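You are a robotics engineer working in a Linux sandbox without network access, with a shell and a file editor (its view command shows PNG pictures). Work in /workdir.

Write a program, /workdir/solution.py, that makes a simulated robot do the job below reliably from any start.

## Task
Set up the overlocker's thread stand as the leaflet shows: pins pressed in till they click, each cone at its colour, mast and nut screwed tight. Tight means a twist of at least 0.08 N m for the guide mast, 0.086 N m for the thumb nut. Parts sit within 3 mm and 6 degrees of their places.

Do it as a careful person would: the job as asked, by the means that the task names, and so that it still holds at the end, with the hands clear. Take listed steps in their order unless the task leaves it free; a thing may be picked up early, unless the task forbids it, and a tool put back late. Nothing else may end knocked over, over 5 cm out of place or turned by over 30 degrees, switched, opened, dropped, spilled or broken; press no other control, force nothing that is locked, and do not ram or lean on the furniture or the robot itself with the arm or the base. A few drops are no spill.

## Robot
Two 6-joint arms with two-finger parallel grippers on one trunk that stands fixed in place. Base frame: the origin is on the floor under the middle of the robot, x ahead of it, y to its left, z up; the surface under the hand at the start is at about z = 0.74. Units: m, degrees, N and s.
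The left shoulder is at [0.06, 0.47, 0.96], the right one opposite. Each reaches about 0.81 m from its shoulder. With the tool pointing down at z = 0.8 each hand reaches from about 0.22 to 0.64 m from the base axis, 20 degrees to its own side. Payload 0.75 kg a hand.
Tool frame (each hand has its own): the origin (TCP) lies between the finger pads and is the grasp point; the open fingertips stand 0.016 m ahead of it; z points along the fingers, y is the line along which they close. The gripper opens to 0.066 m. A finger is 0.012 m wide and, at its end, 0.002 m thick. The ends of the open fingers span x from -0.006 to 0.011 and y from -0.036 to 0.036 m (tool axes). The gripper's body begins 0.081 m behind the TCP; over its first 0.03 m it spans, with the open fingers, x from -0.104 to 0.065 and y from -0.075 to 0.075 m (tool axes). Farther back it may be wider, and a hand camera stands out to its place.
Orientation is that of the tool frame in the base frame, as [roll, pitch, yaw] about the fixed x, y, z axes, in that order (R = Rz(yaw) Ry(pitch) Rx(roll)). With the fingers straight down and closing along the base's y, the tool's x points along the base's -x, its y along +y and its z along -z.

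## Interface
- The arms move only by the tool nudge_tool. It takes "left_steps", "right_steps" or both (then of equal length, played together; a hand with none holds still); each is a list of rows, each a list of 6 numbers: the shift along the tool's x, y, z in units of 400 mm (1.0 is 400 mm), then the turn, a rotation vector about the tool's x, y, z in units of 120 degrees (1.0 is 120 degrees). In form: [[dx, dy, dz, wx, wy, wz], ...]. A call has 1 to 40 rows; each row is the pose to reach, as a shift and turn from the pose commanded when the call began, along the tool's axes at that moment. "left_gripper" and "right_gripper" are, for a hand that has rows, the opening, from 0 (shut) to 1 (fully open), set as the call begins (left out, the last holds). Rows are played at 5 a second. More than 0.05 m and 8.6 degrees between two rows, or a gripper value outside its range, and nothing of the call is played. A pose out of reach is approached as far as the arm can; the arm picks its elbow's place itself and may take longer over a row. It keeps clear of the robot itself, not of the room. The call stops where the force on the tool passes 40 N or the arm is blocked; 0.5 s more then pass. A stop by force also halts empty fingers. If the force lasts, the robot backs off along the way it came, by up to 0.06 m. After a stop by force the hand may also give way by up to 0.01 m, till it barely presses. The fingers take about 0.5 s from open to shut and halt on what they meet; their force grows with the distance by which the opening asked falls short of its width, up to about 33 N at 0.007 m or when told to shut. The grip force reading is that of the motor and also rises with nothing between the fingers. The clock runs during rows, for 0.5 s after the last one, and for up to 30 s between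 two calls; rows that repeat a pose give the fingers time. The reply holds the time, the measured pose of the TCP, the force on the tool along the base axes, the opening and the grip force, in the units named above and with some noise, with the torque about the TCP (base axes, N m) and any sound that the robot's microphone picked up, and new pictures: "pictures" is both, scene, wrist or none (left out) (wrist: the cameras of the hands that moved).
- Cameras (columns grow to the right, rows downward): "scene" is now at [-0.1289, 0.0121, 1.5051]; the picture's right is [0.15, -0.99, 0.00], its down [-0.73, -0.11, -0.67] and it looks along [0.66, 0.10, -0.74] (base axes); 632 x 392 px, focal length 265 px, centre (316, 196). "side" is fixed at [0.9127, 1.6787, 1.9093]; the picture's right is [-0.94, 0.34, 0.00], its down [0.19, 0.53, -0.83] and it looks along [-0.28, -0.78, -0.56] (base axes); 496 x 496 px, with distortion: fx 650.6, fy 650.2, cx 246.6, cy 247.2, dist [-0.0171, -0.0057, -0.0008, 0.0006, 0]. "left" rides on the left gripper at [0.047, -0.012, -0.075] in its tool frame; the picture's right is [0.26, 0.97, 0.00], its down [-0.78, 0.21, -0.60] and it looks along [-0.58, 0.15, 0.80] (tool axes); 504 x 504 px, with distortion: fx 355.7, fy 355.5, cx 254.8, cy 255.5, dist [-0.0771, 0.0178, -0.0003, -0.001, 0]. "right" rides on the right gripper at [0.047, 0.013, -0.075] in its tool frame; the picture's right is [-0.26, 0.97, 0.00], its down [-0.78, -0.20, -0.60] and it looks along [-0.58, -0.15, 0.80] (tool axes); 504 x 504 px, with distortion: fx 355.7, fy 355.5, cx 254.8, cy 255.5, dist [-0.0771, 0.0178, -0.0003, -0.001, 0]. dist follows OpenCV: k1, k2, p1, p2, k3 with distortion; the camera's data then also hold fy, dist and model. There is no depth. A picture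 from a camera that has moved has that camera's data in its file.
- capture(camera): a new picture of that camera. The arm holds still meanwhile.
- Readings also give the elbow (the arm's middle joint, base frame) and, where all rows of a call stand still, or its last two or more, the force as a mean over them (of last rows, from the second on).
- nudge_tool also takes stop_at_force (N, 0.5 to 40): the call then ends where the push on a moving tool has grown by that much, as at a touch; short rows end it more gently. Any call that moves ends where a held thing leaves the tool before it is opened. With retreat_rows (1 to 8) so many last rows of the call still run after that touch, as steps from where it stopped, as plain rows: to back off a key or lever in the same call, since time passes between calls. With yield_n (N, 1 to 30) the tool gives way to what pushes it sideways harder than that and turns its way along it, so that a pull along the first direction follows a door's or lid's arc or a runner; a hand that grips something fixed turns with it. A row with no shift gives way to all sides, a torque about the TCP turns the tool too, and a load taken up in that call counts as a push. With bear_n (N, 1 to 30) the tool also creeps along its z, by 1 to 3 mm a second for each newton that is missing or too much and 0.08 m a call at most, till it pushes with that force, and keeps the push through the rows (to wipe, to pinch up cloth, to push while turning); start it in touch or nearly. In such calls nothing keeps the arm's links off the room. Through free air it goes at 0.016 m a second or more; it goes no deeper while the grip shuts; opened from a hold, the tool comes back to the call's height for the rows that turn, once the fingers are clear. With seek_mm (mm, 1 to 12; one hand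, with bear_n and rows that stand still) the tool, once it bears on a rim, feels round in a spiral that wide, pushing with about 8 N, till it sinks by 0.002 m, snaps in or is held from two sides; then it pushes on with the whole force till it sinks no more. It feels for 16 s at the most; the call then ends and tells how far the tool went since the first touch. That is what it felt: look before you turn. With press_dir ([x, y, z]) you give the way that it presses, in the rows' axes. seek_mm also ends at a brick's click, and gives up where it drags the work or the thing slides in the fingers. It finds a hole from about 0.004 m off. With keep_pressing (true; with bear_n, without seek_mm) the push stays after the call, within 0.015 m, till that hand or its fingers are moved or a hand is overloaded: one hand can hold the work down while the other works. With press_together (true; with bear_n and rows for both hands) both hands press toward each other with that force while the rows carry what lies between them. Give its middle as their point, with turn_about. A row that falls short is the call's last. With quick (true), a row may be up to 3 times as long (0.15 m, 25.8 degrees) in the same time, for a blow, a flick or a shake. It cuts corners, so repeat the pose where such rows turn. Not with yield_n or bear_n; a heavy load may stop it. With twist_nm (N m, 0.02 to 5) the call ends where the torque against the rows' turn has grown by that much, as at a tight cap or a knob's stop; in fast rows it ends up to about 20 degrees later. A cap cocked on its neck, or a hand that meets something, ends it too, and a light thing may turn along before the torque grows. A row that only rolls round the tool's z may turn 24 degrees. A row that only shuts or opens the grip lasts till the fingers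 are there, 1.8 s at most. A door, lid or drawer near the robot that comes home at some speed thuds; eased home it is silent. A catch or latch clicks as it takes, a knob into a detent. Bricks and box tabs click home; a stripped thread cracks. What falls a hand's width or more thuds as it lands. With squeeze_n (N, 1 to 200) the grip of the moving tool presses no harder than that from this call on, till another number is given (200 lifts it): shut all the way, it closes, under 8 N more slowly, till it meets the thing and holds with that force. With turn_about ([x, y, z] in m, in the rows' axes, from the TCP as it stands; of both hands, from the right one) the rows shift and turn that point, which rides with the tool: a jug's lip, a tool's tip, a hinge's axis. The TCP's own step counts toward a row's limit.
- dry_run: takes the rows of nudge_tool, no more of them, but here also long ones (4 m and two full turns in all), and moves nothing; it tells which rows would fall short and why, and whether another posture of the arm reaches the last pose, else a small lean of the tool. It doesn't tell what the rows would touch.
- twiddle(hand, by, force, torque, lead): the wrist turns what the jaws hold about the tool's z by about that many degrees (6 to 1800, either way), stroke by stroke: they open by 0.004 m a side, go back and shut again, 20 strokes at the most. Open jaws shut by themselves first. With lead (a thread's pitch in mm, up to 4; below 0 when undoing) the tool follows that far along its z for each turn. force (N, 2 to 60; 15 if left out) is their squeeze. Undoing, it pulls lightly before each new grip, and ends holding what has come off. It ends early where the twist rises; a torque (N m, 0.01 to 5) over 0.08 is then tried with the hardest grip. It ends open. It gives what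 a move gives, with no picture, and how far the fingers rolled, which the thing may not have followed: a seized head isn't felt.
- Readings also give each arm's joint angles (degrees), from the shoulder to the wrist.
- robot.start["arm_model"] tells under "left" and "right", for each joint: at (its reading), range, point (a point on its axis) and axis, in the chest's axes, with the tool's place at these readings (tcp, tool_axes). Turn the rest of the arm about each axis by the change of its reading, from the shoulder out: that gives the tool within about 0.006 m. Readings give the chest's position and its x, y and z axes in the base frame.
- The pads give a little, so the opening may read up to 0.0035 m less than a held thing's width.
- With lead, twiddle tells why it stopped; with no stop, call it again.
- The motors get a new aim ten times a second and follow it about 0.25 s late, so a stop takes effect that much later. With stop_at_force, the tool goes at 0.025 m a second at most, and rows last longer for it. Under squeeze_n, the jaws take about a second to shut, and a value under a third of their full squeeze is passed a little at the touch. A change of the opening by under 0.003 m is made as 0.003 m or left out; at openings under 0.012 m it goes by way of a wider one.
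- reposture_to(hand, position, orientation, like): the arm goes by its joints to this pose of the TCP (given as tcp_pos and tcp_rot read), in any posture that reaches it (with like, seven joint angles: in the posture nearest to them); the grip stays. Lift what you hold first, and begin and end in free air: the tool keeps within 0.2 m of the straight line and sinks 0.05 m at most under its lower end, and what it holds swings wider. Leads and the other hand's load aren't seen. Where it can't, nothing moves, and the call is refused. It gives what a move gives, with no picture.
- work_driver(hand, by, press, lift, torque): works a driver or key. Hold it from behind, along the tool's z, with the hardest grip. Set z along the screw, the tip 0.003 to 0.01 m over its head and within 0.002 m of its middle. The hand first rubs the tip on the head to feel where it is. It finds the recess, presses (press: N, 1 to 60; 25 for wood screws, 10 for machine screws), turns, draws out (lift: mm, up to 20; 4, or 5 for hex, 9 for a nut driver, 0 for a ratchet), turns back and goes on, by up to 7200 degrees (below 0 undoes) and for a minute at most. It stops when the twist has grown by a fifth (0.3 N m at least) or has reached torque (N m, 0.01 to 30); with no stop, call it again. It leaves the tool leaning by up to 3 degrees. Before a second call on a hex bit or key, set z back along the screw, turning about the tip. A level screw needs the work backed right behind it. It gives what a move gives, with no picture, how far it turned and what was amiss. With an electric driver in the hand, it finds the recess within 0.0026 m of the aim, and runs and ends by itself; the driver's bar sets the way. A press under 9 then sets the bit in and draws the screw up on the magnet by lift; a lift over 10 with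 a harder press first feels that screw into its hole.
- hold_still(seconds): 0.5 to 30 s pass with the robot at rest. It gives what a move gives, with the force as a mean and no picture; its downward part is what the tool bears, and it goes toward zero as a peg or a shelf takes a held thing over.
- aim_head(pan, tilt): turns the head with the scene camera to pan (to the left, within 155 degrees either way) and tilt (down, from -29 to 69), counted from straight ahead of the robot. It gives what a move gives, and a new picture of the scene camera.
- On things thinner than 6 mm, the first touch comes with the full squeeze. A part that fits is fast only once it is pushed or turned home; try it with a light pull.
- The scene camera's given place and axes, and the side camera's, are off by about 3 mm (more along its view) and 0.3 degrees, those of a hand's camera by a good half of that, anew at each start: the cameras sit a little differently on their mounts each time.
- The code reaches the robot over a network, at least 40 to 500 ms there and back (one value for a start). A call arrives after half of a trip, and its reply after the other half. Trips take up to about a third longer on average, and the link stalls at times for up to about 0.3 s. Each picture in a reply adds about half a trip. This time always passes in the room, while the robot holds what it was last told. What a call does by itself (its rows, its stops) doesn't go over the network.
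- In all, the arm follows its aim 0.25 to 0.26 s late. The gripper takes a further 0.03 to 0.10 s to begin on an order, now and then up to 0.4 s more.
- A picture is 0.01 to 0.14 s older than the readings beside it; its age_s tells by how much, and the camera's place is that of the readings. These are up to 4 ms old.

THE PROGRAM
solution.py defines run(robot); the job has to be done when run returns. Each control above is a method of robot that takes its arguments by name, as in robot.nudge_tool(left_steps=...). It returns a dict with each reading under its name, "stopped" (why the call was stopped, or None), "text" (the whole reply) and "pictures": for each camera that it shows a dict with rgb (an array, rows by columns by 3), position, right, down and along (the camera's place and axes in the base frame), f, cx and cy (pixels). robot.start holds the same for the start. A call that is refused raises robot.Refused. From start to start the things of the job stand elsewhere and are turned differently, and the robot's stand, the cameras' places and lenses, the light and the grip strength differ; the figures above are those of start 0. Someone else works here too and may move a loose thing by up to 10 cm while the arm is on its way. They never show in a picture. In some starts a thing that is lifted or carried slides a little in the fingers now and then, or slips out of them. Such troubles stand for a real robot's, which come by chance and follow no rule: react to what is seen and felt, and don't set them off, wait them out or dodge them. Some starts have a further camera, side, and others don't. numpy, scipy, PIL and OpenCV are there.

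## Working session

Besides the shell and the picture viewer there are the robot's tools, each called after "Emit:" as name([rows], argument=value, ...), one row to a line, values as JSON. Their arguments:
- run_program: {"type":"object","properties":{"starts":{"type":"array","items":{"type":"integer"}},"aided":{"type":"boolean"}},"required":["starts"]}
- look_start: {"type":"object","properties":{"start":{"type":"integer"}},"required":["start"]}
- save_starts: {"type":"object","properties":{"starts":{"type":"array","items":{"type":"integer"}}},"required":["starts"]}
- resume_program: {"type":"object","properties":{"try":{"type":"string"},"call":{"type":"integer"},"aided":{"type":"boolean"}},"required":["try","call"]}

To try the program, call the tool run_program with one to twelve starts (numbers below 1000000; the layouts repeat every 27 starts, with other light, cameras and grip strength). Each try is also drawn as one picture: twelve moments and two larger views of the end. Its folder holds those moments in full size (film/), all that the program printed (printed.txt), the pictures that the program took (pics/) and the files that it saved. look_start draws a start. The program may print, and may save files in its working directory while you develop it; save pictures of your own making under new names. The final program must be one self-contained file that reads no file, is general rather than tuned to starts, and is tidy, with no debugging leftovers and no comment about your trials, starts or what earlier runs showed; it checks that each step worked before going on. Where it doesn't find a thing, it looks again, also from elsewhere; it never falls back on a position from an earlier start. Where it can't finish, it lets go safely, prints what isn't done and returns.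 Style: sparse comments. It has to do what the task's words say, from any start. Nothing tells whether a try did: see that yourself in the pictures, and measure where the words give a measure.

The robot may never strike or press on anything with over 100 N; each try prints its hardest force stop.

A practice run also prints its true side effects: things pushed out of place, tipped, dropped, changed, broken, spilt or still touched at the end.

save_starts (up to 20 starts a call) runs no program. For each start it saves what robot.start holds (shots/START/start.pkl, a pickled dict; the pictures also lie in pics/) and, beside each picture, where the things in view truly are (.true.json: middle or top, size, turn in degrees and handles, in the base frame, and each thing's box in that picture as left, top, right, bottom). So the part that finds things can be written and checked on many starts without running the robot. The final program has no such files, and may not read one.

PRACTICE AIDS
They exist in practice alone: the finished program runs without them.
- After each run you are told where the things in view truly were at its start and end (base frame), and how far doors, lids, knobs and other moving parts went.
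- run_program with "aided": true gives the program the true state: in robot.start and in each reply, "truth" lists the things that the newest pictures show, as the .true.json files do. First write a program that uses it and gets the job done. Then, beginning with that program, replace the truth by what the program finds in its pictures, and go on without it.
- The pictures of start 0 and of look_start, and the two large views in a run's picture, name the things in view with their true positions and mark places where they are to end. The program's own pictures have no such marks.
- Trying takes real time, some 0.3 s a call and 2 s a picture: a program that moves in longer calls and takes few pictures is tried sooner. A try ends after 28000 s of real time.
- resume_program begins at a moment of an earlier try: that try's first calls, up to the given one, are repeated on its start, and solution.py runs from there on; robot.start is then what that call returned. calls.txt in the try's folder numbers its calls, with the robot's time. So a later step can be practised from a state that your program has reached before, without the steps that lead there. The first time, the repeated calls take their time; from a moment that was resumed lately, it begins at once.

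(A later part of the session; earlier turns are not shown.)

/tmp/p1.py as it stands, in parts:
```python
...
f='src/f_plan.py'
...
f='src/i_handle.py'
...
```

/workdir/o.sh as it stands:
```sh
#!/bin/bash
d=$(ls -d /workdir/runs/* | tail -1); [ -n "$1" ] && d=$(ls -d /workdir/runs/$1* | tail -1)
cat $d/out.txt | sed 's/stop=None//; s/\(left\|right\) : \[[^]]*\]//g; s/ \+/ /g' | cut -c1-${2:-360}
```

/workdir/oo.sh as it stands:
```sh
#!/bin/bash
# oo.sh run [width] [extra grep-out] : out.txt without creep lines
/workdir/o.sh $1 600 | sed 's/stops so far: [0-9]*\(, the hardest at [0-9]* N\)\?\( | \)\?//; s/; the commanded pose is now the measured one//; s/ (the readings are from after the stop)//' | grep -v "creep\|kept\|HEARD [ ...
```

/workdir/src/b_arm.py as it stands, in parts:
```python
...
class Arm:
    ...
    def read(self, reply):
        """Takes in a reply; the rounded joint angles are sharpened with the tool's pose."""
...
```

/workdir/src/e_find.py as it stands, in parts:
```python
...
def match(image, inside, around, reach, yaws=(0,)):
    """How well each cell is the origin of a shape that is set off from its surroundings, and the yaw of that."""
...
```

```bash
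cd /workdir && for d in runs/054_* runs/056_* runs/058_*; do echo "== $d"; grep -E "askew|'uide'|'mast'" $d/out.txt | tail -7 | cut -c1-200 | sed -E 's/\[[-0-9. ]*\]//g' | awk '{$1=$1};1' | cut -c1-150 | tail -5; done
```

```text
== runs/054_start17
askew 113 0.97 -27.3 T:0.1,0.6,z0.2,tilt3/3.4 yaw-27
askew 98 1.0 1.1 T:-0.3,-0.0,z-0.4,tilt3/1.9 yaw2
T:-0.8,-0.0,z-0.0,tilt0/0.0 [('uide', 79.0, 0), ('mast', -115.0, 0), (' nut', 106.0, 0)]
T:-0.8,-0.0,z-0.0,tilt0/0.0 [('uide', 79.0, 0), ('mast', -115.0, 0), (' nut', 104.0, 0)]
askew 125 1.0 -0.4 T:0.2,-0.7,z-0.2,tilt0/0.5 yaw0
== runs/054_start19
askew 101 0.99 -28.2 T:0.3,0.2,z0.7,tilt2/2.0 yaw-29
askew 97 0.99 1.8 T:-0.0,-0.2,z0.4,tilt2/1.1 yaw2
T:-0.3,0.3,z-0.0,tilt0/0.0 [('uide', 71.0, 0), ('mast', -127.0, 0), (' nut', -136.0, 0)]
T:-0.3,0.3,z-0.0,tilt0/0.0 [('uide', 71.0, 0), ('mast', -127.0, 0), (' nut', -138.0, 0)]
askew 121 0.98 -0.1 T:-0.1,0.1,z0.1,tilt0/0.5 yaw0
== runs/054_start23
askew 99 0.96 -8.6 T:-0.2,1.2,z0.6,tilt2/1.9 yaw-9
askew 91 0.98 0.3 T:0.1,-0.1,z-0.6,tilt2/1.3 yaw0
T:0.2,0.9,z-0.0,tilt0/0.0 [('uide', 69.0, 0), ('mast', -101.0, 0), (' nut', -64.0, 0)]
T:0.2,0.9,z-0.0,tilt0/0.0 [('uide', 69.0, 0), ('mast', -101.0, 0), (' nut', -62.0, 0)]
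askew 123 1.0 0.1 T:-0.7,-0.2,z-0.5,tilt0/0.9 yaw0
== runs/054_start24
askew 89 0.93 1.4 T:0.1,0.3,z0.0,tilt3/3.4 yaw1
askew 93 0.99 0.2 T:0.5,-0.3,z0.3,tilt2/1.3 yaw0
T:0.8,-1.1,z-0.0,tilt0/0.0 [('uide', -71.0, 0), ('mast', -131.0, 0), (' nut', -44.0, 0)]
T:0.8,-1.1,z-0.0,tilt0/0.0 [('uide', -71.0, 0), ('mast', -131.0, 0), (' nut', -50.0, 0)]
askew 100 0.97 -1.8 T:0.1,-0.3,z-0.3,tilt0/0.4 yaw-2
== runs/054_start26
askew 123 1.0 -0.5 T:0.2,0.0,z0.4,tilt2/1.5 yaw0
askew 93 0.97 2.0 T:0.0,-0.9,z0.7,tilt2/1.9 yaw2
T:-0.7,-1.0,z0.0,tilt0/0.0 [('uide', 1.0, 0), ('mast', -74.0, 0), (' nut', 31.0, 0)]
T:-0.7,-1.0,z0.0,tilt0/0.0 [('uide', -1.0, 0), ('mast', -75.0, 0), (' nut', 27.0, 0)]
askew 87 0.92 0.2 T:-0.2,-0.9,z-0.0,tilt0/0.4 yaw0
== runs/054_start29
askew 89 0.99 0.8 T:-0.9,0.0,z0.0,tilt3/2.6 yaw1
askew 122 0.99 0.1 T:-0.4,-0.1,z-0.6,tilt2/1.8 yaw1
T:-0.7,-0.2,z-0.0,tilt0/0.0 [('uide', 15.0, 0), ('mast', -123.0, 0), (' nut', 162.0, 0)]
T:-0.7,-0.2,z-0.0,tilt0/0.0 [('uide', 15.0, 0), ('mast', -124.0, 0), (' nut', 161.0, 0)]
askew 91 1.0 -2.8 T:0.0,0.0,z0.0,tilt0/0.2 yaw-2
== runs/054_start30
askew 84 0.88 1.2 T:0.4,-0.5,z0.5,tilt3/4.0 yaw1
askew 93 0.99 0.7 T:-0.3,0.7,z0.6,tilt1/1.4 yaw1
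T:-1.0,-0.2,z0.0,tilt0/0.0 [('uide', 40.0, 0), ('mast', -105.0, 0), (' nut', -151.0, 0)]
T:-1.0,-0.2,z0.0,tilt0/0.0 [('uide', 40.0, 0), ('mast', -104.0, 0), (' nut', -152.0, 0)]
askew 90 0.95 0.3 T:-0.7,0.4,z-0.1,tilt0/0.5 yaw0
== runs/054_start36
askew 91 0.97 -3.6 T:0.1,0.1,z0.6,tilt1/0.8 yaw-4
askew 91 0.94 1.0 T:-1.1,0.0,z0.7,tilt1/1.9 yaw1
T:-0.5,-0.3,z0.0,tilt0/0.0 [('uide', -54.0, 0), ('mast', -107.0, 0), (' nut', 34.0, 0)]
T:-0.5,-0.3,z0.0,tilt0/0.0 [('uide', -51.0, 0), ('mast', -104.0, 0), (' nut', 37.0, 0)]
askew 99 0.96 1.4 T:-0.4,-0.3,z0.1,tilt0/0.5 yaw2
== runs/054_start40
askew 103 0.99 -22.1 T:-0.5,-0.9,z0.9,tilt2/2.2 yaw-22
askew 100 1.0 1.2 T:-0.1,-0.3,z0.5,tilt2/1.3 yaw1
T:-0.5,-0.0,z-0.0,tilt0/0.0 [('uide', 180.0, 0), ('mast', -124.0, 0), (' nut', 8.0, 0)]
T:-0.5,-0.0,z-0.0,tilt0/0.0 [('uide', 180.0, 0), ('mast', -124.0, 0), (' nut', 8.0, 0)]
askew 96 1.0 -2.1 T:-0.2,-1.0,z0.0,tilt0/0.2 yaw-2
== runs/056_start55
askew 119 0.93 -24.4 T:0.7,-0.2,z0.4,tilt2/1.6 yaw-25
askew 86 0.88 1.2 T:0.1,0.4,z0.7,tilt2/1.9 yaw2
T:0.1,-0.4,z-0.0,tilt0/0.0 [('uide', -77.0, 0), ('mast', -50.0, 0), (' nut', -44.0, 0)]
T:0.1,-0.4,z-0.0,tilt0/0.0 [('uide', -77.0, 0), ('mast', -51.0, 0), (' nut', -45.0, 0)]
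askew 129 0.97 -0.3 T:0.9,-0.1,z-0.4,tilt0/0.4 yaw0
== runs/056_start58
== runs/056_start59
askew 90 0.97 0.6 T:-0.4,0.3,z0.0,tilt3/2.4 yaw1
askew 91 0.98 0.5 T:0.2,0.7,z0.4,tilt2/1.6 yaw1
T:0.1,0.0,z-0.0,tilt0/0.0 [('uide', -74.0, 0), ('mast', -105.0, 0), (' nut', 97.0, 0)]
T:0.1,0.0,z-0.0,tilt0/0.0 [('uide', -74.0, 0), ('mast', -105.0, 0), (' nut', 99.0, 0)]
askew 97 0.96 -1.9 T:-0.2,-0.1,z0.2,tilt0/0.4 yaw-2
== runs/056_start60
askew 92 0.96 0.9 T:-0.0,-0.2,z1.2,tilt4/5.9 yaw1
askew 90 0.87 -0.3 T:0.1,0.6,z-0.0,tilt0/0.3 yaw0
T:0.3,0.4,z-0.0,tilt0/0.0 [('uide', -47.0, 0), ('mast', -114.0, 0), (' nut', -44.0, 0)]
T:0.3,0.4,z-0.0,tilt0/0.0 [('uide', -47.0, 0), ('mast', -114.0, 0), (' nut', -42.0, 0)]
askew 77 0.78 0.0 T:-0.1,0.6,z-0.3,tilt0/0.5 yaw0
== runs/056_start61
askew 86 0.89 1.1 T:0.4,0.7,z1.1,tilt1/2.5 yaw1
askew 93 0.96 0.8 T:0.7,0.7,z0.6,tilt0/1.5 yaw1
T:-0.1,0.2,z-0.0,tilt0/0.0 [('uide', -60.0, 0), ('mast', -115.0, 0), (' nut', 19.0, 0)]
T:-0.1,0.2,z-0.0,tilt0/0.0 [('uide', -62.0, 0), ('mast', -117.0, 0), (' nut', 17.0, 0)]
askew 93 0.93 2.4 T:1.0,0.1,z0.0,tilt0/1.4 yaw3
== runs/056_start62
askew 73 0.72 -3.3 T:0.0,0.7,z-0.2,tilt0/1.1 yaw-3
askew 73 0.76 1.7 T:0.1,-0.2,z-0.1,tilt0/0.7 yaw2
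T:-0.4,-0.1,z0.0,tilt0/0.0 [('uide', -60.0, 0), ('mast', -88.0, 0), (' nut', 109.0, 0)]
T:-0.4,-0.1,z0.0,tilt0/0.0 [('uide', -63.0, 0), ('mast', -92.0, 0), (' nut', 106.0, 0)]
askew 102 0.96 -1.1 T:0.7,-0.9,z-0.6,tilt0/1.6 yaw0
== runs/056_start64
askew 110 1.0 -25.4 T:0.1,1.0,z-0.4,tilt3/2.0 yaw-25
askew 122 1.0 1.4 T:-0.1,0.5,z-0.5,tilt3/1.6 yaw2
T:-0.3,0.3,z-0.0,tilt0/0.0 [('uide', 44.0, 0), ('mast', -125.0, 0), (' nut', 102.0, 0)]
T:-0.3,0.3,z-0.0,tilt0/0.0 [('uide', 44.0, 0), ('mast', -126.0, 0), (' nut', 101.0, 0)]
askew 100 0.99 -1.7 T:-1.0,0.6,z-0.2,tilt0/0.4 yaw-1
== runs/056_start65
askew 83 1.0 -23.3 T:0.0,0.1,z-0.5,tilt3/1.9 yaw-23
askew 91 0.95 1.7 T:-0.7,0.5,z-0.2,tilt3/2.1 yaw1
T:-0.4,0.3,z0.0,tilt0/0.0 [('uide', -29.0, 0), ('mast', -130.0, 0), (' nut', 6.0, 0)]
T:-0.4,0.3,z0.0,tilt0/0.0 [('uide', -29.0, 0), ('mast', -130.0, 0), (' nut', 7.0, 0)]
askew 90 0.96 0.1 T:-0.1,-0.1,z-0.1,tilt0/0.3 yaw0
== runs/056_start66
askew 90 0.92 1.4 T:0.2,-0.3,z0.5,tilt4/3.1 yaw1
askew 91 1.0 -0.1 T:0.5,-0.5,z0.8,tilt2/2.0 yaw0
T:-0.1,-0.7,z0.0,tilt0/0.0 [('uide', -67.0, 0), ('mast', -145.0, 0), (' nut', 94.0, 0)]
T:-0.1,-0.7,z0.0,tilt0/0.0 [('uide', -66.0, 0), ('mast', -145.0, 0), (' nut', 95.0, 0)]
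askew 99 0.96 -1.5 T:0.5,-0.2,z-0.3,tilt0/0.5 yaw-1
== runs/058_start58
askew 89 0.95 0.3 T:-0.7,-0.3,z1.2,tilt2/3.5 yaw1
askew 93 1.0 0.3 T:-0.2,-0.5,z0.3,tilt1/0.4 yaw1
T:-0.1,0.3,z-0.0,tilt0/0.0 [('uide', -78.0, 0), ('mast', -127.0, 0), (' nut', 53.0, 0)]
T:-0.1,0.3,z-0.0,tilt0/0.0 [('uide', -78.0, 0), ('mast', -127.0, 0), (' nut', 46.0, 0)]
askew 123 0.95 -0.3 T:-0.9,-0.9,z-0.2,tilt0/0.4 yaw0
== runs/058_start68
askew 90 0.98 0.7 T:-1.0,0.3,z0.2,tilt3/2.8 yaw0
askew 90 1.0 -0.3 T:-0.6,-0.1,z0.9,tilt2/2.0 yaw-1
T:0.0,0.3,z-0.0,tilt0/0.0 [('uide', -56.0, 0), ('mast', -109.0, 0), (' nut', 73.0, 0)]
T:0.0,0.3,z-0.0,tilt0/0.0 [('uide', -56.0, 0), ('mast', -109.0, 0), (' nut', 73.0, 0)]
askew 88 0.95 -1.4 T:0.0,0.1,z0.1,tilt0/0.2 yaw-2
== runs/058_start69
askew 112 0.91 -1.9 T:-0.8,-0.1,z0.6,tilt2/2.1 yaw-1
askew 92 0.88 0.3 T:-0.8,0.9,z0.7,tilt2/2.1 yaw1
T:-0.7,-0.2,z0.0,tilt0/0.0 [('uide', 18.0, 0), ('mast', -103.0, 0), (' nut', 176.0, 0)]
T:-0.7,-0.2,z0.0,tilt0/0.0 [('uide', 15.0, 0), ('mast', -106.0, 0), (' nut', 172.0, 0)]
askew 80 0.85 -2.8 T:-1.2,0.9,z0.0,tilt0/0.2 yaw-2
== runs/058_start70
askew 85 0.9 -19.2 T:0.2,0.3,z-1.2,tilt4/1.2 yaw-19
askew 82 0.87 1.5 T:0.7,0.2,z-1.0,tilt4/0.4 yaw2
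T:-0.2,-0.0,z-0.0,tilt0/0.0 [('uide', -81.0, 0), ('mast', -97.0, 0), (' nut', -28.0, 0)]
T:-0.2,-0.0,z-0.0,tilt0/0.0 [('uide', -81.0, 0), ('mast', -97.0, 0), (' nut', -34.0, 0)]
askew 99 0.96 -2.2 T:0.2,0.4,z-0.9,tilt0/1.1 yaw-2
== runs/058_start72
askew 96 0.96 1.2 T:-0.7,-0.0,z0.1,tilt4/2.9 yaw1
askew 91 0.95 0.3 T:-0.7,-0.2,z-0.6,tilt3/1.7 yaw1
T:-0.8,-0.4,z0.0,tilt0/0.0 [('uide', -87.0, 0), ('mast', -93.0, 0), (' nut', -8.0, 0)]
T:-0.8,-0.4,z0.0,tilt0/0.0 [('uide', -89.0, 0), ('mast', -95.0, 0), (' nut', -10.0, 0)]
askew 102 0.95 -4.9 T:0.0,-0.8,z-0.5,tilt0/0.6 yaw-5
== runs/058_start74
askew 100 0.93 -17.8 T:-0.4,-0.4,z0.1,tilt3/2.8 yaw-18
askew 92 0.95 1.0 T:0.1,-0.9,z-0.4,tilt3/2.1 yaw1
T:-0.1,-0.4,z-0.0,tilt0/0.0 [('uide', 164.0, 0), ('mast', -141.0, 0), (' nut', -116.0, 0)]
T:-0.1,-0.4,z-0.0,tilt0/0.0 [('uide', 164.0, 0), ('mast', -141.0, 0), (' nut', -121.0, 0)]
askew 96 0.95 -1.0 T:-0.7,-1.2,z-0.4,tilt0/0.5 yaw-1
== runs/058_start75
askew 93 0.93 -26.0 T:-0.4,-0.9,z-0.4,tilt4/2.4 yaw-26
askew 88 0.86 0.8 T:-1.0,0.2,z-0.5,tilt4/1.9 yaw1
T:0.0,-0.7,z-0.0,tilt0/0.0 [('uide', -89.0, 0), ('mast', -92.0, 0), (' nut', -117.0, 0)]
T:0.0,-0.7,z-0.0,tilt0/0.0 [('uide', -90.0, 0), ('mast', -93.0, 0), (' nut', -119.0, 0)]
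askew 93 0.95 -0.9 T:0.2,-0.5,z-0.3,tilt0/0.9 yaw-1
== runs/058_start76
stock [('mast', [450.0, 262.0, 746.0], 0), ('pin', [449.0, 390.0, 746.0], 0), ('pin', [448.0, 430.0, 746.0], 0), ('pin', [449.0, 350.0, 746.0], 0), ('
T:0.8,0.1,z0.0,tilt0/0.0 [('uide', 79.0, 8), ('mast', -7.0, 0), (' nut', -20.0, 0)]
T:0.8,0.1,z0.0,tilt0/0.0 [('uide', 79.0, 8), ('mast', -6.0, 0), (' nut', -20.0, 0)]
```

```bash
cd /workdir && ./oo.sh 054_start36 220 | tail -22; echo; ./oo.sh 058_start72 220 | tail -18; echo; ./oo.sh 058_start72 220 | grep -A22 "STEP screw the mast" | cut -c1-200
```

```text
 askew 94 1.0 -3.2 [0.3 0.63 0.19] T:-0.6,0.4,z-0.1,tilt3/2.8 yaw-3
 stroke 65 [-0.1 0. 15.84] 0.0287 0.0 65 [-0.14 1.17 -2.36] 0
 askew 92 1.0 -3.3 [0.31 0.73 0.18] T:-0.6,0.4,z0.9,tilt2/2.6 yaw-3
 stroke 54 [-0.04 -0.04 22.44] 0.0286 0.01 53 [-0.19 0.94 -3.42] 0
 askew 91 0.97 -3.6 [0.32 0.78 0.14] T:0.1,0.1,z0.6,tilt1/0.8 yaw-4
swing 0.7 left [-0.09 -0.06 0. ] 1
 lead [ 0.53 -1.07 1.12] -0.2 [-6.6 9.5 -2.9] 0.0166
 askew 91 0.94 1.0 [0.4 0.79 0.11] T:-1.1,0.0,z0.7,tilt1/1.9 yaw1
CHECKPOINT set 1117 2729.4
STEP screw the nut tight
 HEARD 1129 stopped in row 17 (left hand): the torque grew by the amount asked
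 stroke 150 [ 1.35 -0.04 21.93] 0.0287 -0.12 -5 [-1.97 2.16 0.34] 1
 T:-0.5,-0.3,z0.0,tilt0/0.0 [('uide', -54.0, 0), ('mast', -107.0, 0), (' nut', 34.0, 0)]
 HEARD 1143 stopped in row 3 (left hand): the torque grew by the amount asked
 stroke 24 [-1.49 1.53 0.22] 0.0294 -0.17 -23 [ 0.05 0.57 -1.45] 2
 T:-0.5,-0.3,z0.0,tilt0/0.0 [('uide', -51.0, 0), ('mast', -104.0, 0), (' nut', 37.0, 0)]
CHECKPOINT nutT 1147 2776.3
STEP check the stand
 askew 99 0.96 1.4 [0.5 0.68 0.21] T:-0.4,-0.3,z0.1,tilt0/0.5 yaw2
CHECKPOINT check 1149 2779.8
DONE 2779.8
JUDGE h-0,-1,0/0 h1,-0,0/0 h-0,-1,0/0 h1,1,0/0 m-0,-1,0/0 c1,-3,-0/0 c1,-1,-0/0 c1,-0,-0/0 c-0,-0,-0/0 p-0,-0,1/0 p1,-0,0/0 p-0,-1,0/0 p-0,-1,0/0 g0,-0,-0/0y2 n-0,-1,-0/0

 askew 96 0.96 1.2 [0.27 0.71 0.12] T:-0.7,-0.0,z0.1,tilt4/2.9 yaw1
 stroke 73 [ 1.49 0.14 22.94] 0.0293 0.03 73 [-0.96 -0.97 -0.26] 0
 askew 91 0.95 0.3 [0.28 0.8 0.1 ] T:-0.7,-0.2,z-0.6,tilt3/1.7 yaw1
CHECKPOINT set 924 2179.5
STEP screw the nut tight
 stroke 150 [ 1.07 -0.15 22.5 ] 0.0285 0.02 149 [-0.64 -0.11 -1.1 ] 0
 HEARD 939 stopped in row 11 (left hand): the torque grew by the amount asked
 stroke 150 [-0.44 0.68 -0.09] 0.0285 -0.16 -55 [0.02 0.18 0.52] 1
 T:-0.8,-0.4,z0.0,tilt0/0.0 [('uide', -87.0, 0), ('mast', -93.0, 0), (' nut', -8.0, 0)]
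 HEARD 944 stopped in row 3 (left hand): the torque grew by the amount asked
 stroke 24 [0.25 0.55 0.45] 0.0286 -0.17 -21 [-0.69 -0.07 0.43] 2
 T:-0.8,-0.4,z0.0,tilt0/0.0 [('uide', -89.0, 0), ('mast', -95.0, 0), (' nut', -10.0, 0)]
CHECKPOINT nutT 948 2227.8
STEP check the stand
 askew 102 0.95 -4.9 [0.45 0.59 0.25] T:0.0,-0.8,z-0.5,tilt0/0.6 yaw-5
CHECKPOINT check 950 2231.5
DONE 2231.5
JUDGE h1,-0,0/0 h1,-1,0/0 h0,-1,0/0 h-0,-0,0/0 m0,-1,0/0 c1,0,-0/0 c2,-1,-0/0 c-0,0,-0/0 c-0,-0,-0/0 p1,-1,0/0 p0,-1,0/0 p-0,-0,0/0 p0,-0,0/0 g-1,0,-0/0y-5 n0,-1,-0/0

STEP screw the mast tight
 stroke 150 [-0.39 -0.63 21.09] 0.021 0.04 150 [-0.47 0.07 -0.23] 0
 stroke 150 [-0.64 -0.48 0.93] 0.021 -0.03 150 [-0.42 0.12 0.95] 0
 stroke 150 [-0.85 -0.39 1.66] 0.021 0.04 150 [-0.51 -0.09 1.6 ] 0
 stroke 150 [-0.97 0.37 2.25] 0.021 0.02 149 [-0.58 0.17 -1.27] 0
 HEARD 125 stopped in row 25 (left hand): the torque grew by the amount asked
 stroke 150 [-1.45 0.69 -3.09] 0.021 -0.18 85 [-0.83 -0.01 -3.13] 1
 T:0.2,-0.4,z-0.0,tilt0/0.0 [('uide', -86.0, 0), ('mast', -89.0, 0), (' nut', 135.0, 0)]
 HEARD 130 stopped in row 3 (left hand): the torque grew by the amount asked
 stroke 24 [-0.59 0.06 -2.98] 0.021 -0.17 -16 [-0.6 0.17 -3.05] 2
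 T:0.2,-0.4,z-0.0,tilt0/0.0 [('uide', -86.0, 0), ('mast', -94.0, 0), (' nut', 135.0, 0)]
CHECKPOINT mastT 134 370.2
STEP put pin 1 of 4 in its place
fetch pin 1 [1.1] 370.2
pick pin left tilt 25 (59, (0.82), ([-0.21, 0.54, 0.58]), 'T:-1.3,-0.4,z-0.6,tilt0/0.0') None
 gripped 0.0066 27.2 [0.74 0.63 0.42]
 anchor left 55 0.96 [-0.02 0.02 0.21]
 anchor right 198 0.99 [-0.16 1.18 1.36]
 held 74 0.84 [-0.22 -0.7 0.19] [0.12 0.33 0. ] T:0.1,0.1,z0.2,tilt1/0.6
 try [-0.29 0.32 -4.57] [-6.9 5.5 6.3]
 press 3.0 [-0.4 0.31 -3.09] [ 0.37 -0.29] [-6.7 4.7 7.2]
 press 5.5 [ 0.16 -0.01 -4.14] [ 0.65 -0.51] [-5.5 4.6 7.5]
 press 8.0 [ 0.38 -0.44 -5.43] [ 0.54 -0.5 ] [-5.8 4.5 13.8]
```

```bash
cd /workdir && ./oo.sh 058_start70 200 | sed -n '/STEP set the guide/,$p' | grep -v "anchor" | cut -c1-150 | head -70
```

```text
STEP set the guide straight
 askew 93 0.89 0.6 [0.89 0.66 0.48] T:0.4,0.8,z-1.0,tilt7/4.1 yaw0
 stroke 150 [ 0.23 -0.81 21.56] 0.0285 0.07 150 [-0.11 0.64 -2.25] 0
 stroke 7 [-0.68 0.18 -1.13] 0.0293 0.03 7 [-0.69 0.42 -1.02] 0
 askew 85 0.87 0.3 [0.29 0.81 0.12] T:0.6,0.6,z-1.0,tilt7/2.9 yaw0
 stroke 77 [-1.49 -1.95 21.51] 0.0285 0.03 77 [-0.39 0.83 0.11] 0
 askew 85 0.89 -0.0 [0.3 0.93 0.13] T:0.8,0.6,z-1.2,tilt7/2.7 yaw0
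 stroke 60 [-1.68 -0.56 23.28] 0.0293 0.0 60 [-0.29 1. -2.25] 0
 askew 84 0.88 0.1 [0.3 0.89 0.12] T:0.8,0.6,z-1.3,tilt7/2.4 yaw0
 stroke 45 [-0.36 -1.83 23.29] 0.0285 0.07 44 [-0.52 1.18 -1.66] 0
 askew 86 0.9 0.1 [0.29 0.88 0.11] T:0.6,0.5,z-1.2,tilt7/2.6 yaw0
 stroke 55 [ 0.33 -0.89 23.47] 0.0293 0.06 54 [-0.73 0.72 0.12] 0
 askew 85 0.89 -0.0 [0.28 0.88 0.12] T:0.8,0.4,z-1.2,tilt7/2.5 yaw0
 stroke 50 [ 0.56 -0.39 23. ] 0.0289 0.02 50 [-0.7 0.56 -0.89] 0
 askew 86 0.9 -0.2 [0.3 0.91 0.12] T:0.8,0.5,z-1.2,tilt7/2.6 yaw0
 stroke 51 [-0.2 -0.7 22.15] 0.0289 0.0 51 [-0.52 1.35 -3.74] 0
 askew 84 0.87 -0.1 [0.29 0.86 0.11] T:0.5,0.4,z-1.1,tilt7/2.6 yaw0
 stroke 52 [-0.38 -0.82 21.5 ] 0.0293 0.11 51 [-0.45 -0.07 0.14] 0
 askew 85 0.89 -0.2 [0.3 0.88 0.11] T:0.7,0.3,z-1.3,tilt7/2.3 yaw0
 stroke 45 [ 0.98 0.19 21.11] 0.0289 0.04 45 [-0.47 -0.06 -0.24] 0
 askew 84 0.88 -0.3 [0.3 0.89 0.12] T:0.7,0.4,z-1.3,tilt7/2.4 yaw0
 stroke 45 [-0.52 -0.65 22.43] 0.0285 0.05 45 [-0.84 0.78 0.54] 0
 askew 84 0.88 -1.1 [0.29 0.9 0.13] T:-0.1,1.0,z-1.4,tilt6/2.2 yaw-1
swing 0.7 left [-0.09 -0.06 0. ] 1
 lead [-0.71 -0.67 -0.02] -0.8 [ 1.8 -0.7 4.4] 0.0167
 lead [-0.32 -0.89 1.07] -0.5 [ 0.1 -0.7 3.4] 0.0167
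 askew 86 0.9 1.1 [0.29 0.82 0.12] T:0.6,1.0,z-0.2,tilt6/2.7 yaw1
 stroke 58 [ 0.08 0.61 21.38] 0.0289 0.06 57 [-0.18 1.37 -1.33] 0
 askew 79 0.85 -1.7 [0.33 0.94 0.13] T:0.0,0.7,z-0.9,tilt5/0.7 yaw-1
swing 0.7 left [-0.09 -0.06 0. ] 1
 lead [-0.39 -0.54 -0.23] -0.5 [ 8.8 -9.3 2.5] 0.0163
 askew 85 0.89 0.8 [0.29 0.81 0.12] T:-0.3,0.9,z-0.3,tilt5/2.4 yaw1
 stroke 45 [ 0.55 1.47 21.98] 0.0293 0.06 44 [-0.64 0.09 -0.09] 0
 askew 78 0.84 -2.8 [0.33 0.91 0.12] T:-0.0,0.3,z-1.1,tilt5/0.7 yaw-3
swing 0.7 left [-0.09 -0.06 0. ] 1
 lead [-0.04 -0.14 -0.44] -0.1 [ 5.1 -5.1 -0.5] 0.0163
 askew 85 0.89 0.9 [0.27 0.8 0.12] T:-0.3,1.0,z-0.4,tilt5/2.4 yaw1
 stroke 45 [-0.01 -0.47 23.17] 0.0293 0.01 45 [-0.61 0.94 0.31] 0
TROUBLE set the guide straight : the guide stays askew @ square 1078
RECOVER
 base found 550 0.92 [ 0.06 -0.2 0. ]
 sits guide 334 0.81 [-0.44 -0.25 0.39] [-0. 0. 0.] T:0.2,0.4,z-0.1,tilt4/2.9 yaw-19
 sits nut 151 0.57 [-0.35 -0.11 2.08] [ 0.89 -2.24 0. ] T:0.5,0.3,z-0.1,tilt0/2.4
stock []
CHECKPOINT rec1097 1097 2669.2
STEP set the guide straight
 askew 85 0.9 -19.2 [0.44 0.8 0.14] T:0.2,0.3,z-1.2,tilt4/1.2 yaw-19
swing 1.0 left [ 0.09 -0.06 0. ] 20
 lead [ 0.67 0.26 -1.19] 0.7 [-7.2 12. -2. ] 0.0163
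 lead [-0.03 0.93 -1.34] 0.2 [-4.9 7.4 0. ] 0.0163
 askew 82 0.87 1.5 [0.3 0.87 0.1 ] T:0.7,0.2,z-1.0,tilt4/0.4 yaw2
CHECKPOINT set 1117 2711.0
STEP screw the nut tight
 stroke 150 [ 1.43 -1.26 21.7 ] 0.0285 0.04 150 [ 0.71 0.67 -0.83] 0
 stroke 150 [-1.13 -0.09 0.49] 0.0285 0.03 149 [0.3 0.58 0.52] 0
 HEARD 1135 stopped in row 3 (left hand): the torque grew by the amount asked
 stroke 150 [-0.65 -0.52 1.98] 0.0289 -0.04 -140 [-0.35 -0.97 1.93] 1
 T:-0.2,-0.0,z-0.0,tilt0/0.0 [('uide', -81.0, 0), ('mast', -97.0, 0), (' nut', -28.0, 0)]
 HEARD 1140 stopped in row 3 (left hand): the torque grew by the amount asked
 stroke 24 [-0.45 0.48 1.92] 0.0289 -0.12 -16 [-0.3 0.52 1.8 ] 2
 T:-0.2,-0.0,z-0.0,tilt0/0.0 [('uide', -81.0, 0), ('mast', -97.0, 0), (' nut', -34.0, 0)]
CHECKPOINT nutT 1144 2775.5
STEP check the stand
 askew 99 0.96 -2.2 [0.27 0.65 0.17] T:0.2,0.4,z-0.9,tilt0/1.1 yaw-2
CHECKPOINT check 1146 2779.4
DONE 2779.4
JUDGE h-1,-1,0/0 h-1,-1,0/0 h0,0,0/0 h-1,0,0/0 m-0,-0,0/0 c0,0,-0/0 c-1,-0,-0/0 c-1,1,-0/0 c-1,0,-0/0 p-0,-0,0/0 p-0,-1,0/0 p-1,-0,0/0 p-0,0,0/0 g-1,0
```

```bash
cd /workdir && cat > /tmp/sq.py <<'E'
import glob,re
for d in sorted(glob.glob('runs/054_*')+glob.glob('runs/056_*')+glob.glob('runs/058_*')):
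    L=open(d+'/out.txt').read().split('\n')
    try: k=[i for i,l in enumerate(L) if 'STEP set the guide' in l][0]
    except: continue
    out=[];tot=0
    ev=[]
    for l in L[k:]:
        if m:=re.match(r'\s*askew \d+ [\d.]+ ([-\d.]+) .*tilt(\d+)/([\d.]+)',l): ev.append(('a',float(m[1]),int(m[2]),float(m[3]),tot))
        elif m:=re.match(r'\s*stroke (-?\d+) \[.*?\] [\d.]+ [-\d.]+ (-?\d+) \[.*\] (\d)',l):
            if m[3]!='2': tot+=int(m[1])+int(m[2])
        elif l.startswith('swing'): ev.append(('s',))
    print(d[-11:],' '.join('S' if e[0]=='s' else '%d:%.0f(%d/%.1f)'%(e[4]-tot,e[1],e[2],e[3]) for e in ev))
E
python3 /tmp/sq.py
```

```text
054_start17 -2249:-1(7/6.3) -1655:-1(7/5.9) -1093:-1(7/6.0) -514:-27(3/3.4) S -514:1(3/1.9) 0:-0(0/0.5)
054_start19 -2196:1(6/4.9) -1765:1(6/4.8) -1346:1(6/5.0) -905:-2(6/5.4) -409:-28(2/2.0) S -409:2(2/1.1) 0:-0(0/0.5)
054_start23 -2196:-0(7/5.8) -1638:0(7/5.8) -1090:1(7/4.9) -667:-14(4/4.1) S -667:1(4/3.9) -381:-9(2/1.9) S -381:0(2/1.3) 0:0(0/0.9)
054_start24 -2209:1(6/4.7) -1813:1(6/5.6) -1293:1(6/5.0) -855:-0(6/4.4) -492:-27(3/1.9) S -492:1(3/3.4) -268:0(2/1.3) 0:-2(0/0.4)
054_start26 -2191:0(6/5.9) -1628:-0(6/5.7) -1091:-0(6/5.7) -554:-25(4/3.6) S -554:1(4/3.4) -334:-0(2/1.5) S -334:2(2/1.9) 0:0(0/0.4)
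054_start29 -2184:2(7/6.0) -1599:2(7/5.9) -1036:2(7/5.8) -486:-28(3/2.3) S -486:1(3/2.6) -382:0(2/1.8) 0:-3(0/0.2)
054_start30 -2129:1(6/5.2) -1668:1(6/6.2) -1074:1(7/6.1) -487:-80(3/2.6) S -487:-34(3/3.9) S -487:1(3/4.0) -191:1(1/1.4) 0:0(0/0.5)
054_start36 -2153:1(6/4.6) -1773:2(6/6.1) -1179:2(7/6.3) -585:-96(4/5.7) S -585:-50(4/4.4) S -585:-3(4/3.3) -382:-3(3/2.8) -252:-3(2/2.6) -145:-4(1/0.8) S -145:1(1/1.9) 0:1(0/0.5)
054_start40 -2133:1(7/6.1) -1539:1(7/6.2) -945:1(7/6.2) -351:-22(2/2.2) S -351:1(2/1.3) 0:-2(0/0.2)
056_start55 -2133:0(6/5.0) -1696:0(6/6.0) -1119:-0(6/4.8) -700:-5(5/4.8) -295:-24(2/1.6) S -295:1(2/1.9) 0:-0(0/0.4)
056_start59 -2238:1(6/4.6) -1860:1(6/5.8) -1314:1(6/5.4) -816:-0(5/4.7) -417:-25(3/1.6) S -417:1(3/2.4) -327:0(2/1.6) 0:-2(0/0.4)
056_start60 -2229:0(7/5.0) -1788:0(7/6.3) -1195:-0(7/6.1) -606:-19(4/3.6) S -606:1(4/5.9) -42:-0(0/0.3) 0:0(0/0.5)
056_start61 -2182:1(6/5.2) -1719:1(6/6.3) -1126:1(6/6.1) -533:-27(4/3.4) S -533:1(4/4.6) -152:-2(1/1.3) S -152:1(1/2.5) -56:1(0/1.5) 0:2(0/1.4)
056_start62 -2199:-1(6/6.3) -1606:-1(6/6.8) -1013:-1(6/6.4) -419:-95(3/4.2) S -419:-49(3/2.0) S -419:-3(3/4.3) -74:-3(0/1.1) S -74:2(0/0.7) 0:-1(0/1.6)
056_start64 -2197:0(6/5.1) -1747:0(6/5.3) -1265:1(6/5.7) -722:-4(5/4.1) -410:-25(3/2.0) S -410:1(3/1.6) 0:-2(0/0.4)
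056_start65 -2216:0(6/5.0) -1775:0(6/5.2) -1301:-0(7/5.5) -789:-3(5/4.6) -411:-23(3/1.9) S -411:2(3/2.1) 0:0(0/0.3)
056_start66 -2162:1(7/5.0) -1718:1(7/6.3) -1124:2(7/6.2) -531:-18(4/3.6) S -531:1(4/3.1) -349:-0(2/2.0) 0:-2(0/0.5)
058_start58 -2469:1(6/4.6) -2082:1(6/6.1) -1490:1(6/6.4) -896:0(6/5.9) -337:-20(2/1.6) S -337:0(2/3.5) -103:0(1/0.4) 0:-0(0/0.4)
058_start68 -2136:1(6/5.9) -1573:1(6/6.6) -980:0(6/6.7) -387:-30(2/2.1) S -387:1(3/2.8) -255:-0(2/2.0) 0:-1(0/0.2)
058_start69 -2181:-0(6/6.1) -1592:-0(6/5.7) -1050:-0(6/5.8) -497:-93(3/1.9) S -497:-47(3/3.6) S -497:-2(3/2.9) -351:-2(2/2.1) S -351:0(2/2.1) 0:-3(0/0.2)
058_start70 -2174:1(7/4.1) -1860:0(7/2.9) -1706:-0(7/2.7) -1586:0(7/2.4) -1497:0(7/2.6) -1388:-0(7/2.5) -1288:-0(7/2.6) -1186:-0(7/2.6) -1083:-0(7/2.3) -993:-0(7/2.4) -903:-1(6/2.2) S -903:1(6/2.7) -788:-2(5/0.7) S -788:1(5/2.4) -699:-3(5/0.7) S -699:1(5/2.4) -609:-19(4/1.2) S -609:2(4/0.4) 0:-2(0/1.1)
058_start72 -2126:-1(7/4.1) -1807:-1(7/4.0) -1500:-1(7/4.3) -1152:-1(7/3.0) -994:-0(7/4.3) -656:-8(5/2.7) -540:-21(4/2.1) S -540:1(4/2.9) -394:0(3/1.7) 0:-5(0/0.6)
058_start74 -2173:-0(6/5.0) -1732:0(6/5.0) -1294:0(6/4.9) -861:-1(6/4.8) -454:-18(3/2.8) S -454:1(3/2.1) 0:-1(0/0.5)
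058_start75 -2150:2(6/4.0) -1843:2(6/4.0) -1542:2(7/4.0) -1234:2(7/4.3) -893:0(6/4.1) -573:-26(4/2.4) S -573:1(4/1.9) 0:-1(0/0.9)
```

```bash
cd /workdir && ./oo.sh 058_start76 170 | grep -n "TROUBLE" | head; ./oo.sh 058_start76 170 | awk '/STEP put pin/{c++} c>=1' | grep -v "  press\|anchor" | head -75
```

```text
149:TROUBLE put pin 4 of 4 in its place : no pin can be taken to its place @ mount/fetch 354
160:TROUBLE put pin 4 of 4 in its place : a pin is not to be seen @ mount/fetch 384
171:TROUBLE put pin 4 of 4 in its place : a pin is not to be seen @ mount/fetch 412
183:TROUBLE put pin 4 of 4 in its place : no pin can be taken to its place @ mount/fetch 440
194:TROUBLE put pin 4 of 4 in its place : a pin is not to be seen @ mount/fetch 469
STEP put pin 1 of 4 in its place
fetch pin 3 [3.4] 419.3
pick pin left tilt 25 (64, (0.86), ([-0.29, 0.01, 0.23]), 'T:-3.0,2.3,z-0.4,tilt0/0.2') None
 gripped 0.0065 33.2 [ 1.43 -0.3 0.18]
 held? 15 0.15
 held 15 0.15 [-4.26 -5.52 9.05] [-3.94 1.7 -0.08] T:-20.6,-8.7,z4.6,tilt55/6.5
 HEARD 180 heard: thud | stopped in row 2 (left hand): the held thing left the tool
RECOVER
 base found 845 0.96 [ 0.68 -0.35 -0.38]
 sits pin 49 0.23 [ 0.05 -0.39 11.98] [-2.54 1.86 -0. ] T:34.3,-286.9,z-56.9,tilt90/3.1
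 sits pin 53 0.24 [-0.09 -0.49 11.91] [-2.9 3.29 -0.01] T:58.5,-219.6,z-56.8,tilt90/4.4
 sits pin 52 0.24 [-0.1 -0.48 11.4 ] [0.7 0.23 0. ] T:86.1,-149.3,z-56.4,tilt90/0.7
 sits pin 58 0.3 [-0.22 -0.35 11.1 ] [ 1.44 -2.24 -0. ] T:113.4,-81.4,z-56.0,tilt90/2.7
stock [('pin', [449.0, 390.0, 746.0], 0), ('pin', [449.0, 350.0, 746.0], 0), ('pin', [448.0, 430.0, 746.0], 0), ('holder', [556.0, 224.0, 740.0], 0), ('holder', [551.0, 1
 sits pin 33 0.16 [-0.03 -0.56 11.33] [-2.5 2.51 -0. ] T:33.8,-286.7,z-56.2,tilt90/3.5
 sits pin 43 0.2 [ 0.04 -0.38 11.35] [ 2.85 -2.38 0.01] T:62.8,-215.2,z-56.3,tilt90/3.7
 sits pin 52 0.24 [-0.1 -0.48 11.4 ] [0.7 0.23 0. ] T:86.1,-149.3,z-56.4,tilt90/0.7
 sits pin 68 0.32 [-0.1 -0.43 11.16] [ 1.56 -2.11 0. ] T:113.1,-81.3,z-56.1,tilt90/2.6
stock [('pin', [449.0, 390.0, 746.0], 0), ('pin', [449.0, 350.0, 746.0], 0), ('pin', [448.0, 430.0, 746.0], 0), ('holder', [556.0, 224.0, 740.0], 0), ('holder', [564.0, -
 sits pin 33 0.16 [-0.03 -0.56 11.33] [-2.5 2.51 -0. ] T:33.8,-286.7,z-56.2,tilt90/3.5
 sits pin 38 0.19 [-0.17 -0.14 11.08] [ 2.7 -2.29 0.01] T:62.9,-215.5,z-56.0,tilt90/3.5
 sits pin 54 0.24 [-0.24 -0.22 11.12] [ 2.6 -0.61 0.01] T:86.9,-148.1,z-56.1,tilt90/2.7
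 sits pin 45 0.26 [-0.22 -0.4 11.32] [2.49 1.85 0. ] T:110.2,-80.6,z-56.3,tilt90/3.1
stock [('pin', [449.0, 390.0, 746.0], 0), ('pin', [449.0, 350.0, 746.0], 0), ('pin', [448.0, 430.0, 746.0], 0), ('holder', [556.0, 224.0, 740.0], 0), ('holder', [564.0, -
CHECKPOINT rec211 211 580.0
STEP put pin 1 of 4 in its place
fetch pin 3 [3.8] 580.0
pick pin left tilt 15 (56, (0.74), ([ 0.5 , -0.18, 0.09]), 'T:-0.6,0.7,z-0.3,tilt0/0.2') None
 gripped 0.0065 32.8 [ 1.47 -0.26 0.35]
 held 46 0.52 [ 0.14 -0.39 -0.53] [ 0.07 0.17 -0. ] T:0.6,-0.3,z-0.5,tilt0/0.5
 try [ 0.28 -0.5 -2.51] [ 3.7 -14. -2.3]
 held 45 0.51 [-0.08 -1.39 -0.53] [-0.48 0.03 -0.01] T:1.2,-0.3,z0.5,tilt2/1.6
 held 80 0.58 [ 0.04 -0.02 -0.04] [-0.02 0. -0. ] T:0.7,-0.2,z0.8,tilt3/2.3
 try [-0.08 -0.33 -3.56] [-0.4 0.8 2.2]
 press 3.0 [-0.31 0.58 -1.71] [ 0.07 -0.15] [-0.4 -0.3 5.5]
 press 5.5 [-0.54 1.37 -6.25] [ 0.28 -0.56] [0.1 3.2 7.8]
 HEARD 269 heard: snap
 press 8.0 [-0.32 1.4 -9.68] [ 0.66 -1.52] [ 0. -2.5 10.2]
 sits pin 71 0.72 [ 0.07 -0.43 2.12] [-2.13 -0.73 -0. ] T:1.1,-0.1,z-1.1,tilt2/2.2
 left pin T:0.6,1.1,z1.0,tilt2/0.0
CHECKPOINT pin1 273 734.9
STEP put pin 2 of 4 in its place
fetch pin 1 [1.2] 734.9
pick pin left tilt 25 (60, (0.81), ([-0.48, 0.4 , 0.37]), 'T:-0.2,0.8,z-0.4,tilt0/0.1') None
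 gripped 0.0065 32.9 [ 0.77 -0.84 0.24]
 held 64 0.75 [-1.13 -0.6 3.96] [-0.01 0.43 -0. ] T:1.1,0.2,z-3.9,tilt1/0.6
 try [ 0.11 0.14 -3.66] [ 3.3 -5.1 6. ]
 press 3.0 [ 0.12 0.61 -1. ] [-0.24 -0.31] [ 1.3 -1.7 8.2]
 press 5.5 [-0.11 0.45 -3.32] [-0.33 -0.74] [ 1.7 -1.3 10. ]
 HEARD 309 heard: snap
 press 8.0 [-0.43 1.23 -6.24] [-0.25 -1.05] [-0.5 2.9 12.7]
 sits pin 59 0.61 [ 0.14 0.02 11.73] [-1.04 0.13 -0. ] T:0.8,-0.2,z-11.7,tilt1/1.0
 left pin T:1.0,0.7,z0.0,tilt1/0.0
CHECKPOINT pin2 313 840.3
STEP put pin 3 of 4 in its place
fetch pin 0 [1.0] 840.3
pick pin left tilt 15 (63, (0.86), ([-0.24, 0.12, 0.53]), 'T:-0.2,0.8,z-0.6,tilt0/0.1') None
 gripped 0.0065 32.8 [ 1.12 0.55 -0.97]
 held 68 0.76 [ 1.45 -1.01 -0.28] [-0.4 -0.37 0. ] T:0.5,0.1,z-0.2,tilt0/0.4
 try [-0.32 0.28 -3.51] [ 3. -4.8 2.9]
 press 3.0 [-0.59 1.21 -1.86] [ 0.2 -0.4] [ 0.2 -1.5 6.7]
 press 5.5 [-1.2 2.07 -4.76] [ 0.62 -1.25] [-1.5 2. 6.4]
 press 8.0 [-1.64 2.57 -7.54] [ 1.46 -2.7 ] [-4. 4.8 10.3]
 HEARD 350 heard: snap
 press 10.5 [ -1.63 2.43 -10.44] [ 2.61 -4.49] [-2.8 4.5 12. ]
 sits pin 68 0.69 [-0.16 0.06 8.32] [-1.83 -1.39 -0.01] T:0.5,-0.1,z-8.3,tilt2/2.3
 left pin T:-0.8,1.4,z-0.0,tilt2/0.0
CHECKPOINT pin3 354 937.5
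STEP put pin 4 of 4 in its place
fetch pin 2 [inf] 937.5
TROUBLE put pin 4 of 4 in its place : no pin can be taken to its place @ mount/fetch 354
RECOVER
 base found 682 0.93 [-0.18 -0.15 0.04]
 sits pin 63 0.29 [-0.15 -0.41 11.99] [ 2.99 2.73 -0.01] T:-26.5,-64.6,z-10.9,tilt0/4.0
stock [('holder', [556.0, 224.0, 740.0], 0), ('holder', [551.0, 115.0, 740.0], 0), ('holder', [564.0, -2.0, 740.0], 0), ('holder', [247.0, -282.0, 740.0], 0), ('yellow co
```

```bash
cd /workdir && cat runs/05[468]_*/out.txt | grep -E "^  held [0-9]" | awk '{print $3}' | sort -n | awk '{a[NR]=$1} END{print NR; for(i=1;i<=25;i++) printf "%s ", a[i]; print ""}'; grep -c "held?" runs/05[468]_*/out.txt | tr '\n' ' '
```

```text
750
0.15 0.35 0.38 0.45 0.45 0.45 0.46 0.49 0.49 0.5 0.51 0.51 0.51 0.52 0.52 0.52 0.53 0.53 0.53 0.54 0.54 0.54 0.54 0.54 0.55 
runs/054_start17/out.txt:2 runs/054_start19/out.txt:1 runs/054_start23/out.txt:0 runs/054_start24/out.txt:0 runs/054_start26/out.txt:0 runs/054_start29/out.txt:0 runs/054_start30/out.txt:0 runs/054_start36/out.txt:0 runs/054_start40/out.txt:0 runs/056_start55/out.txt:0 runs/056_start58/out.txt:0 runs/056_start59/out.txt:0 runs/056_start60/out.txt:0 runs/056_start61/out.txt:2 runs/056_start62/out.txt:0 runs/056_start64/out.txt:0 runs/056_start65/out.txt:0 runs/056_start66/out.txt:1 runs/058_start58/out.txt:0 runs/058_start68/out.txt:0 runs/058_start69/out.txt:0 runs/058_start70/out.txt:1 runs/058_start72/out.txt:2 runs/058_start74/out.txt:0 runs/058_start75/out.txt:1 runs/058_start76/out.txt:1 
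```

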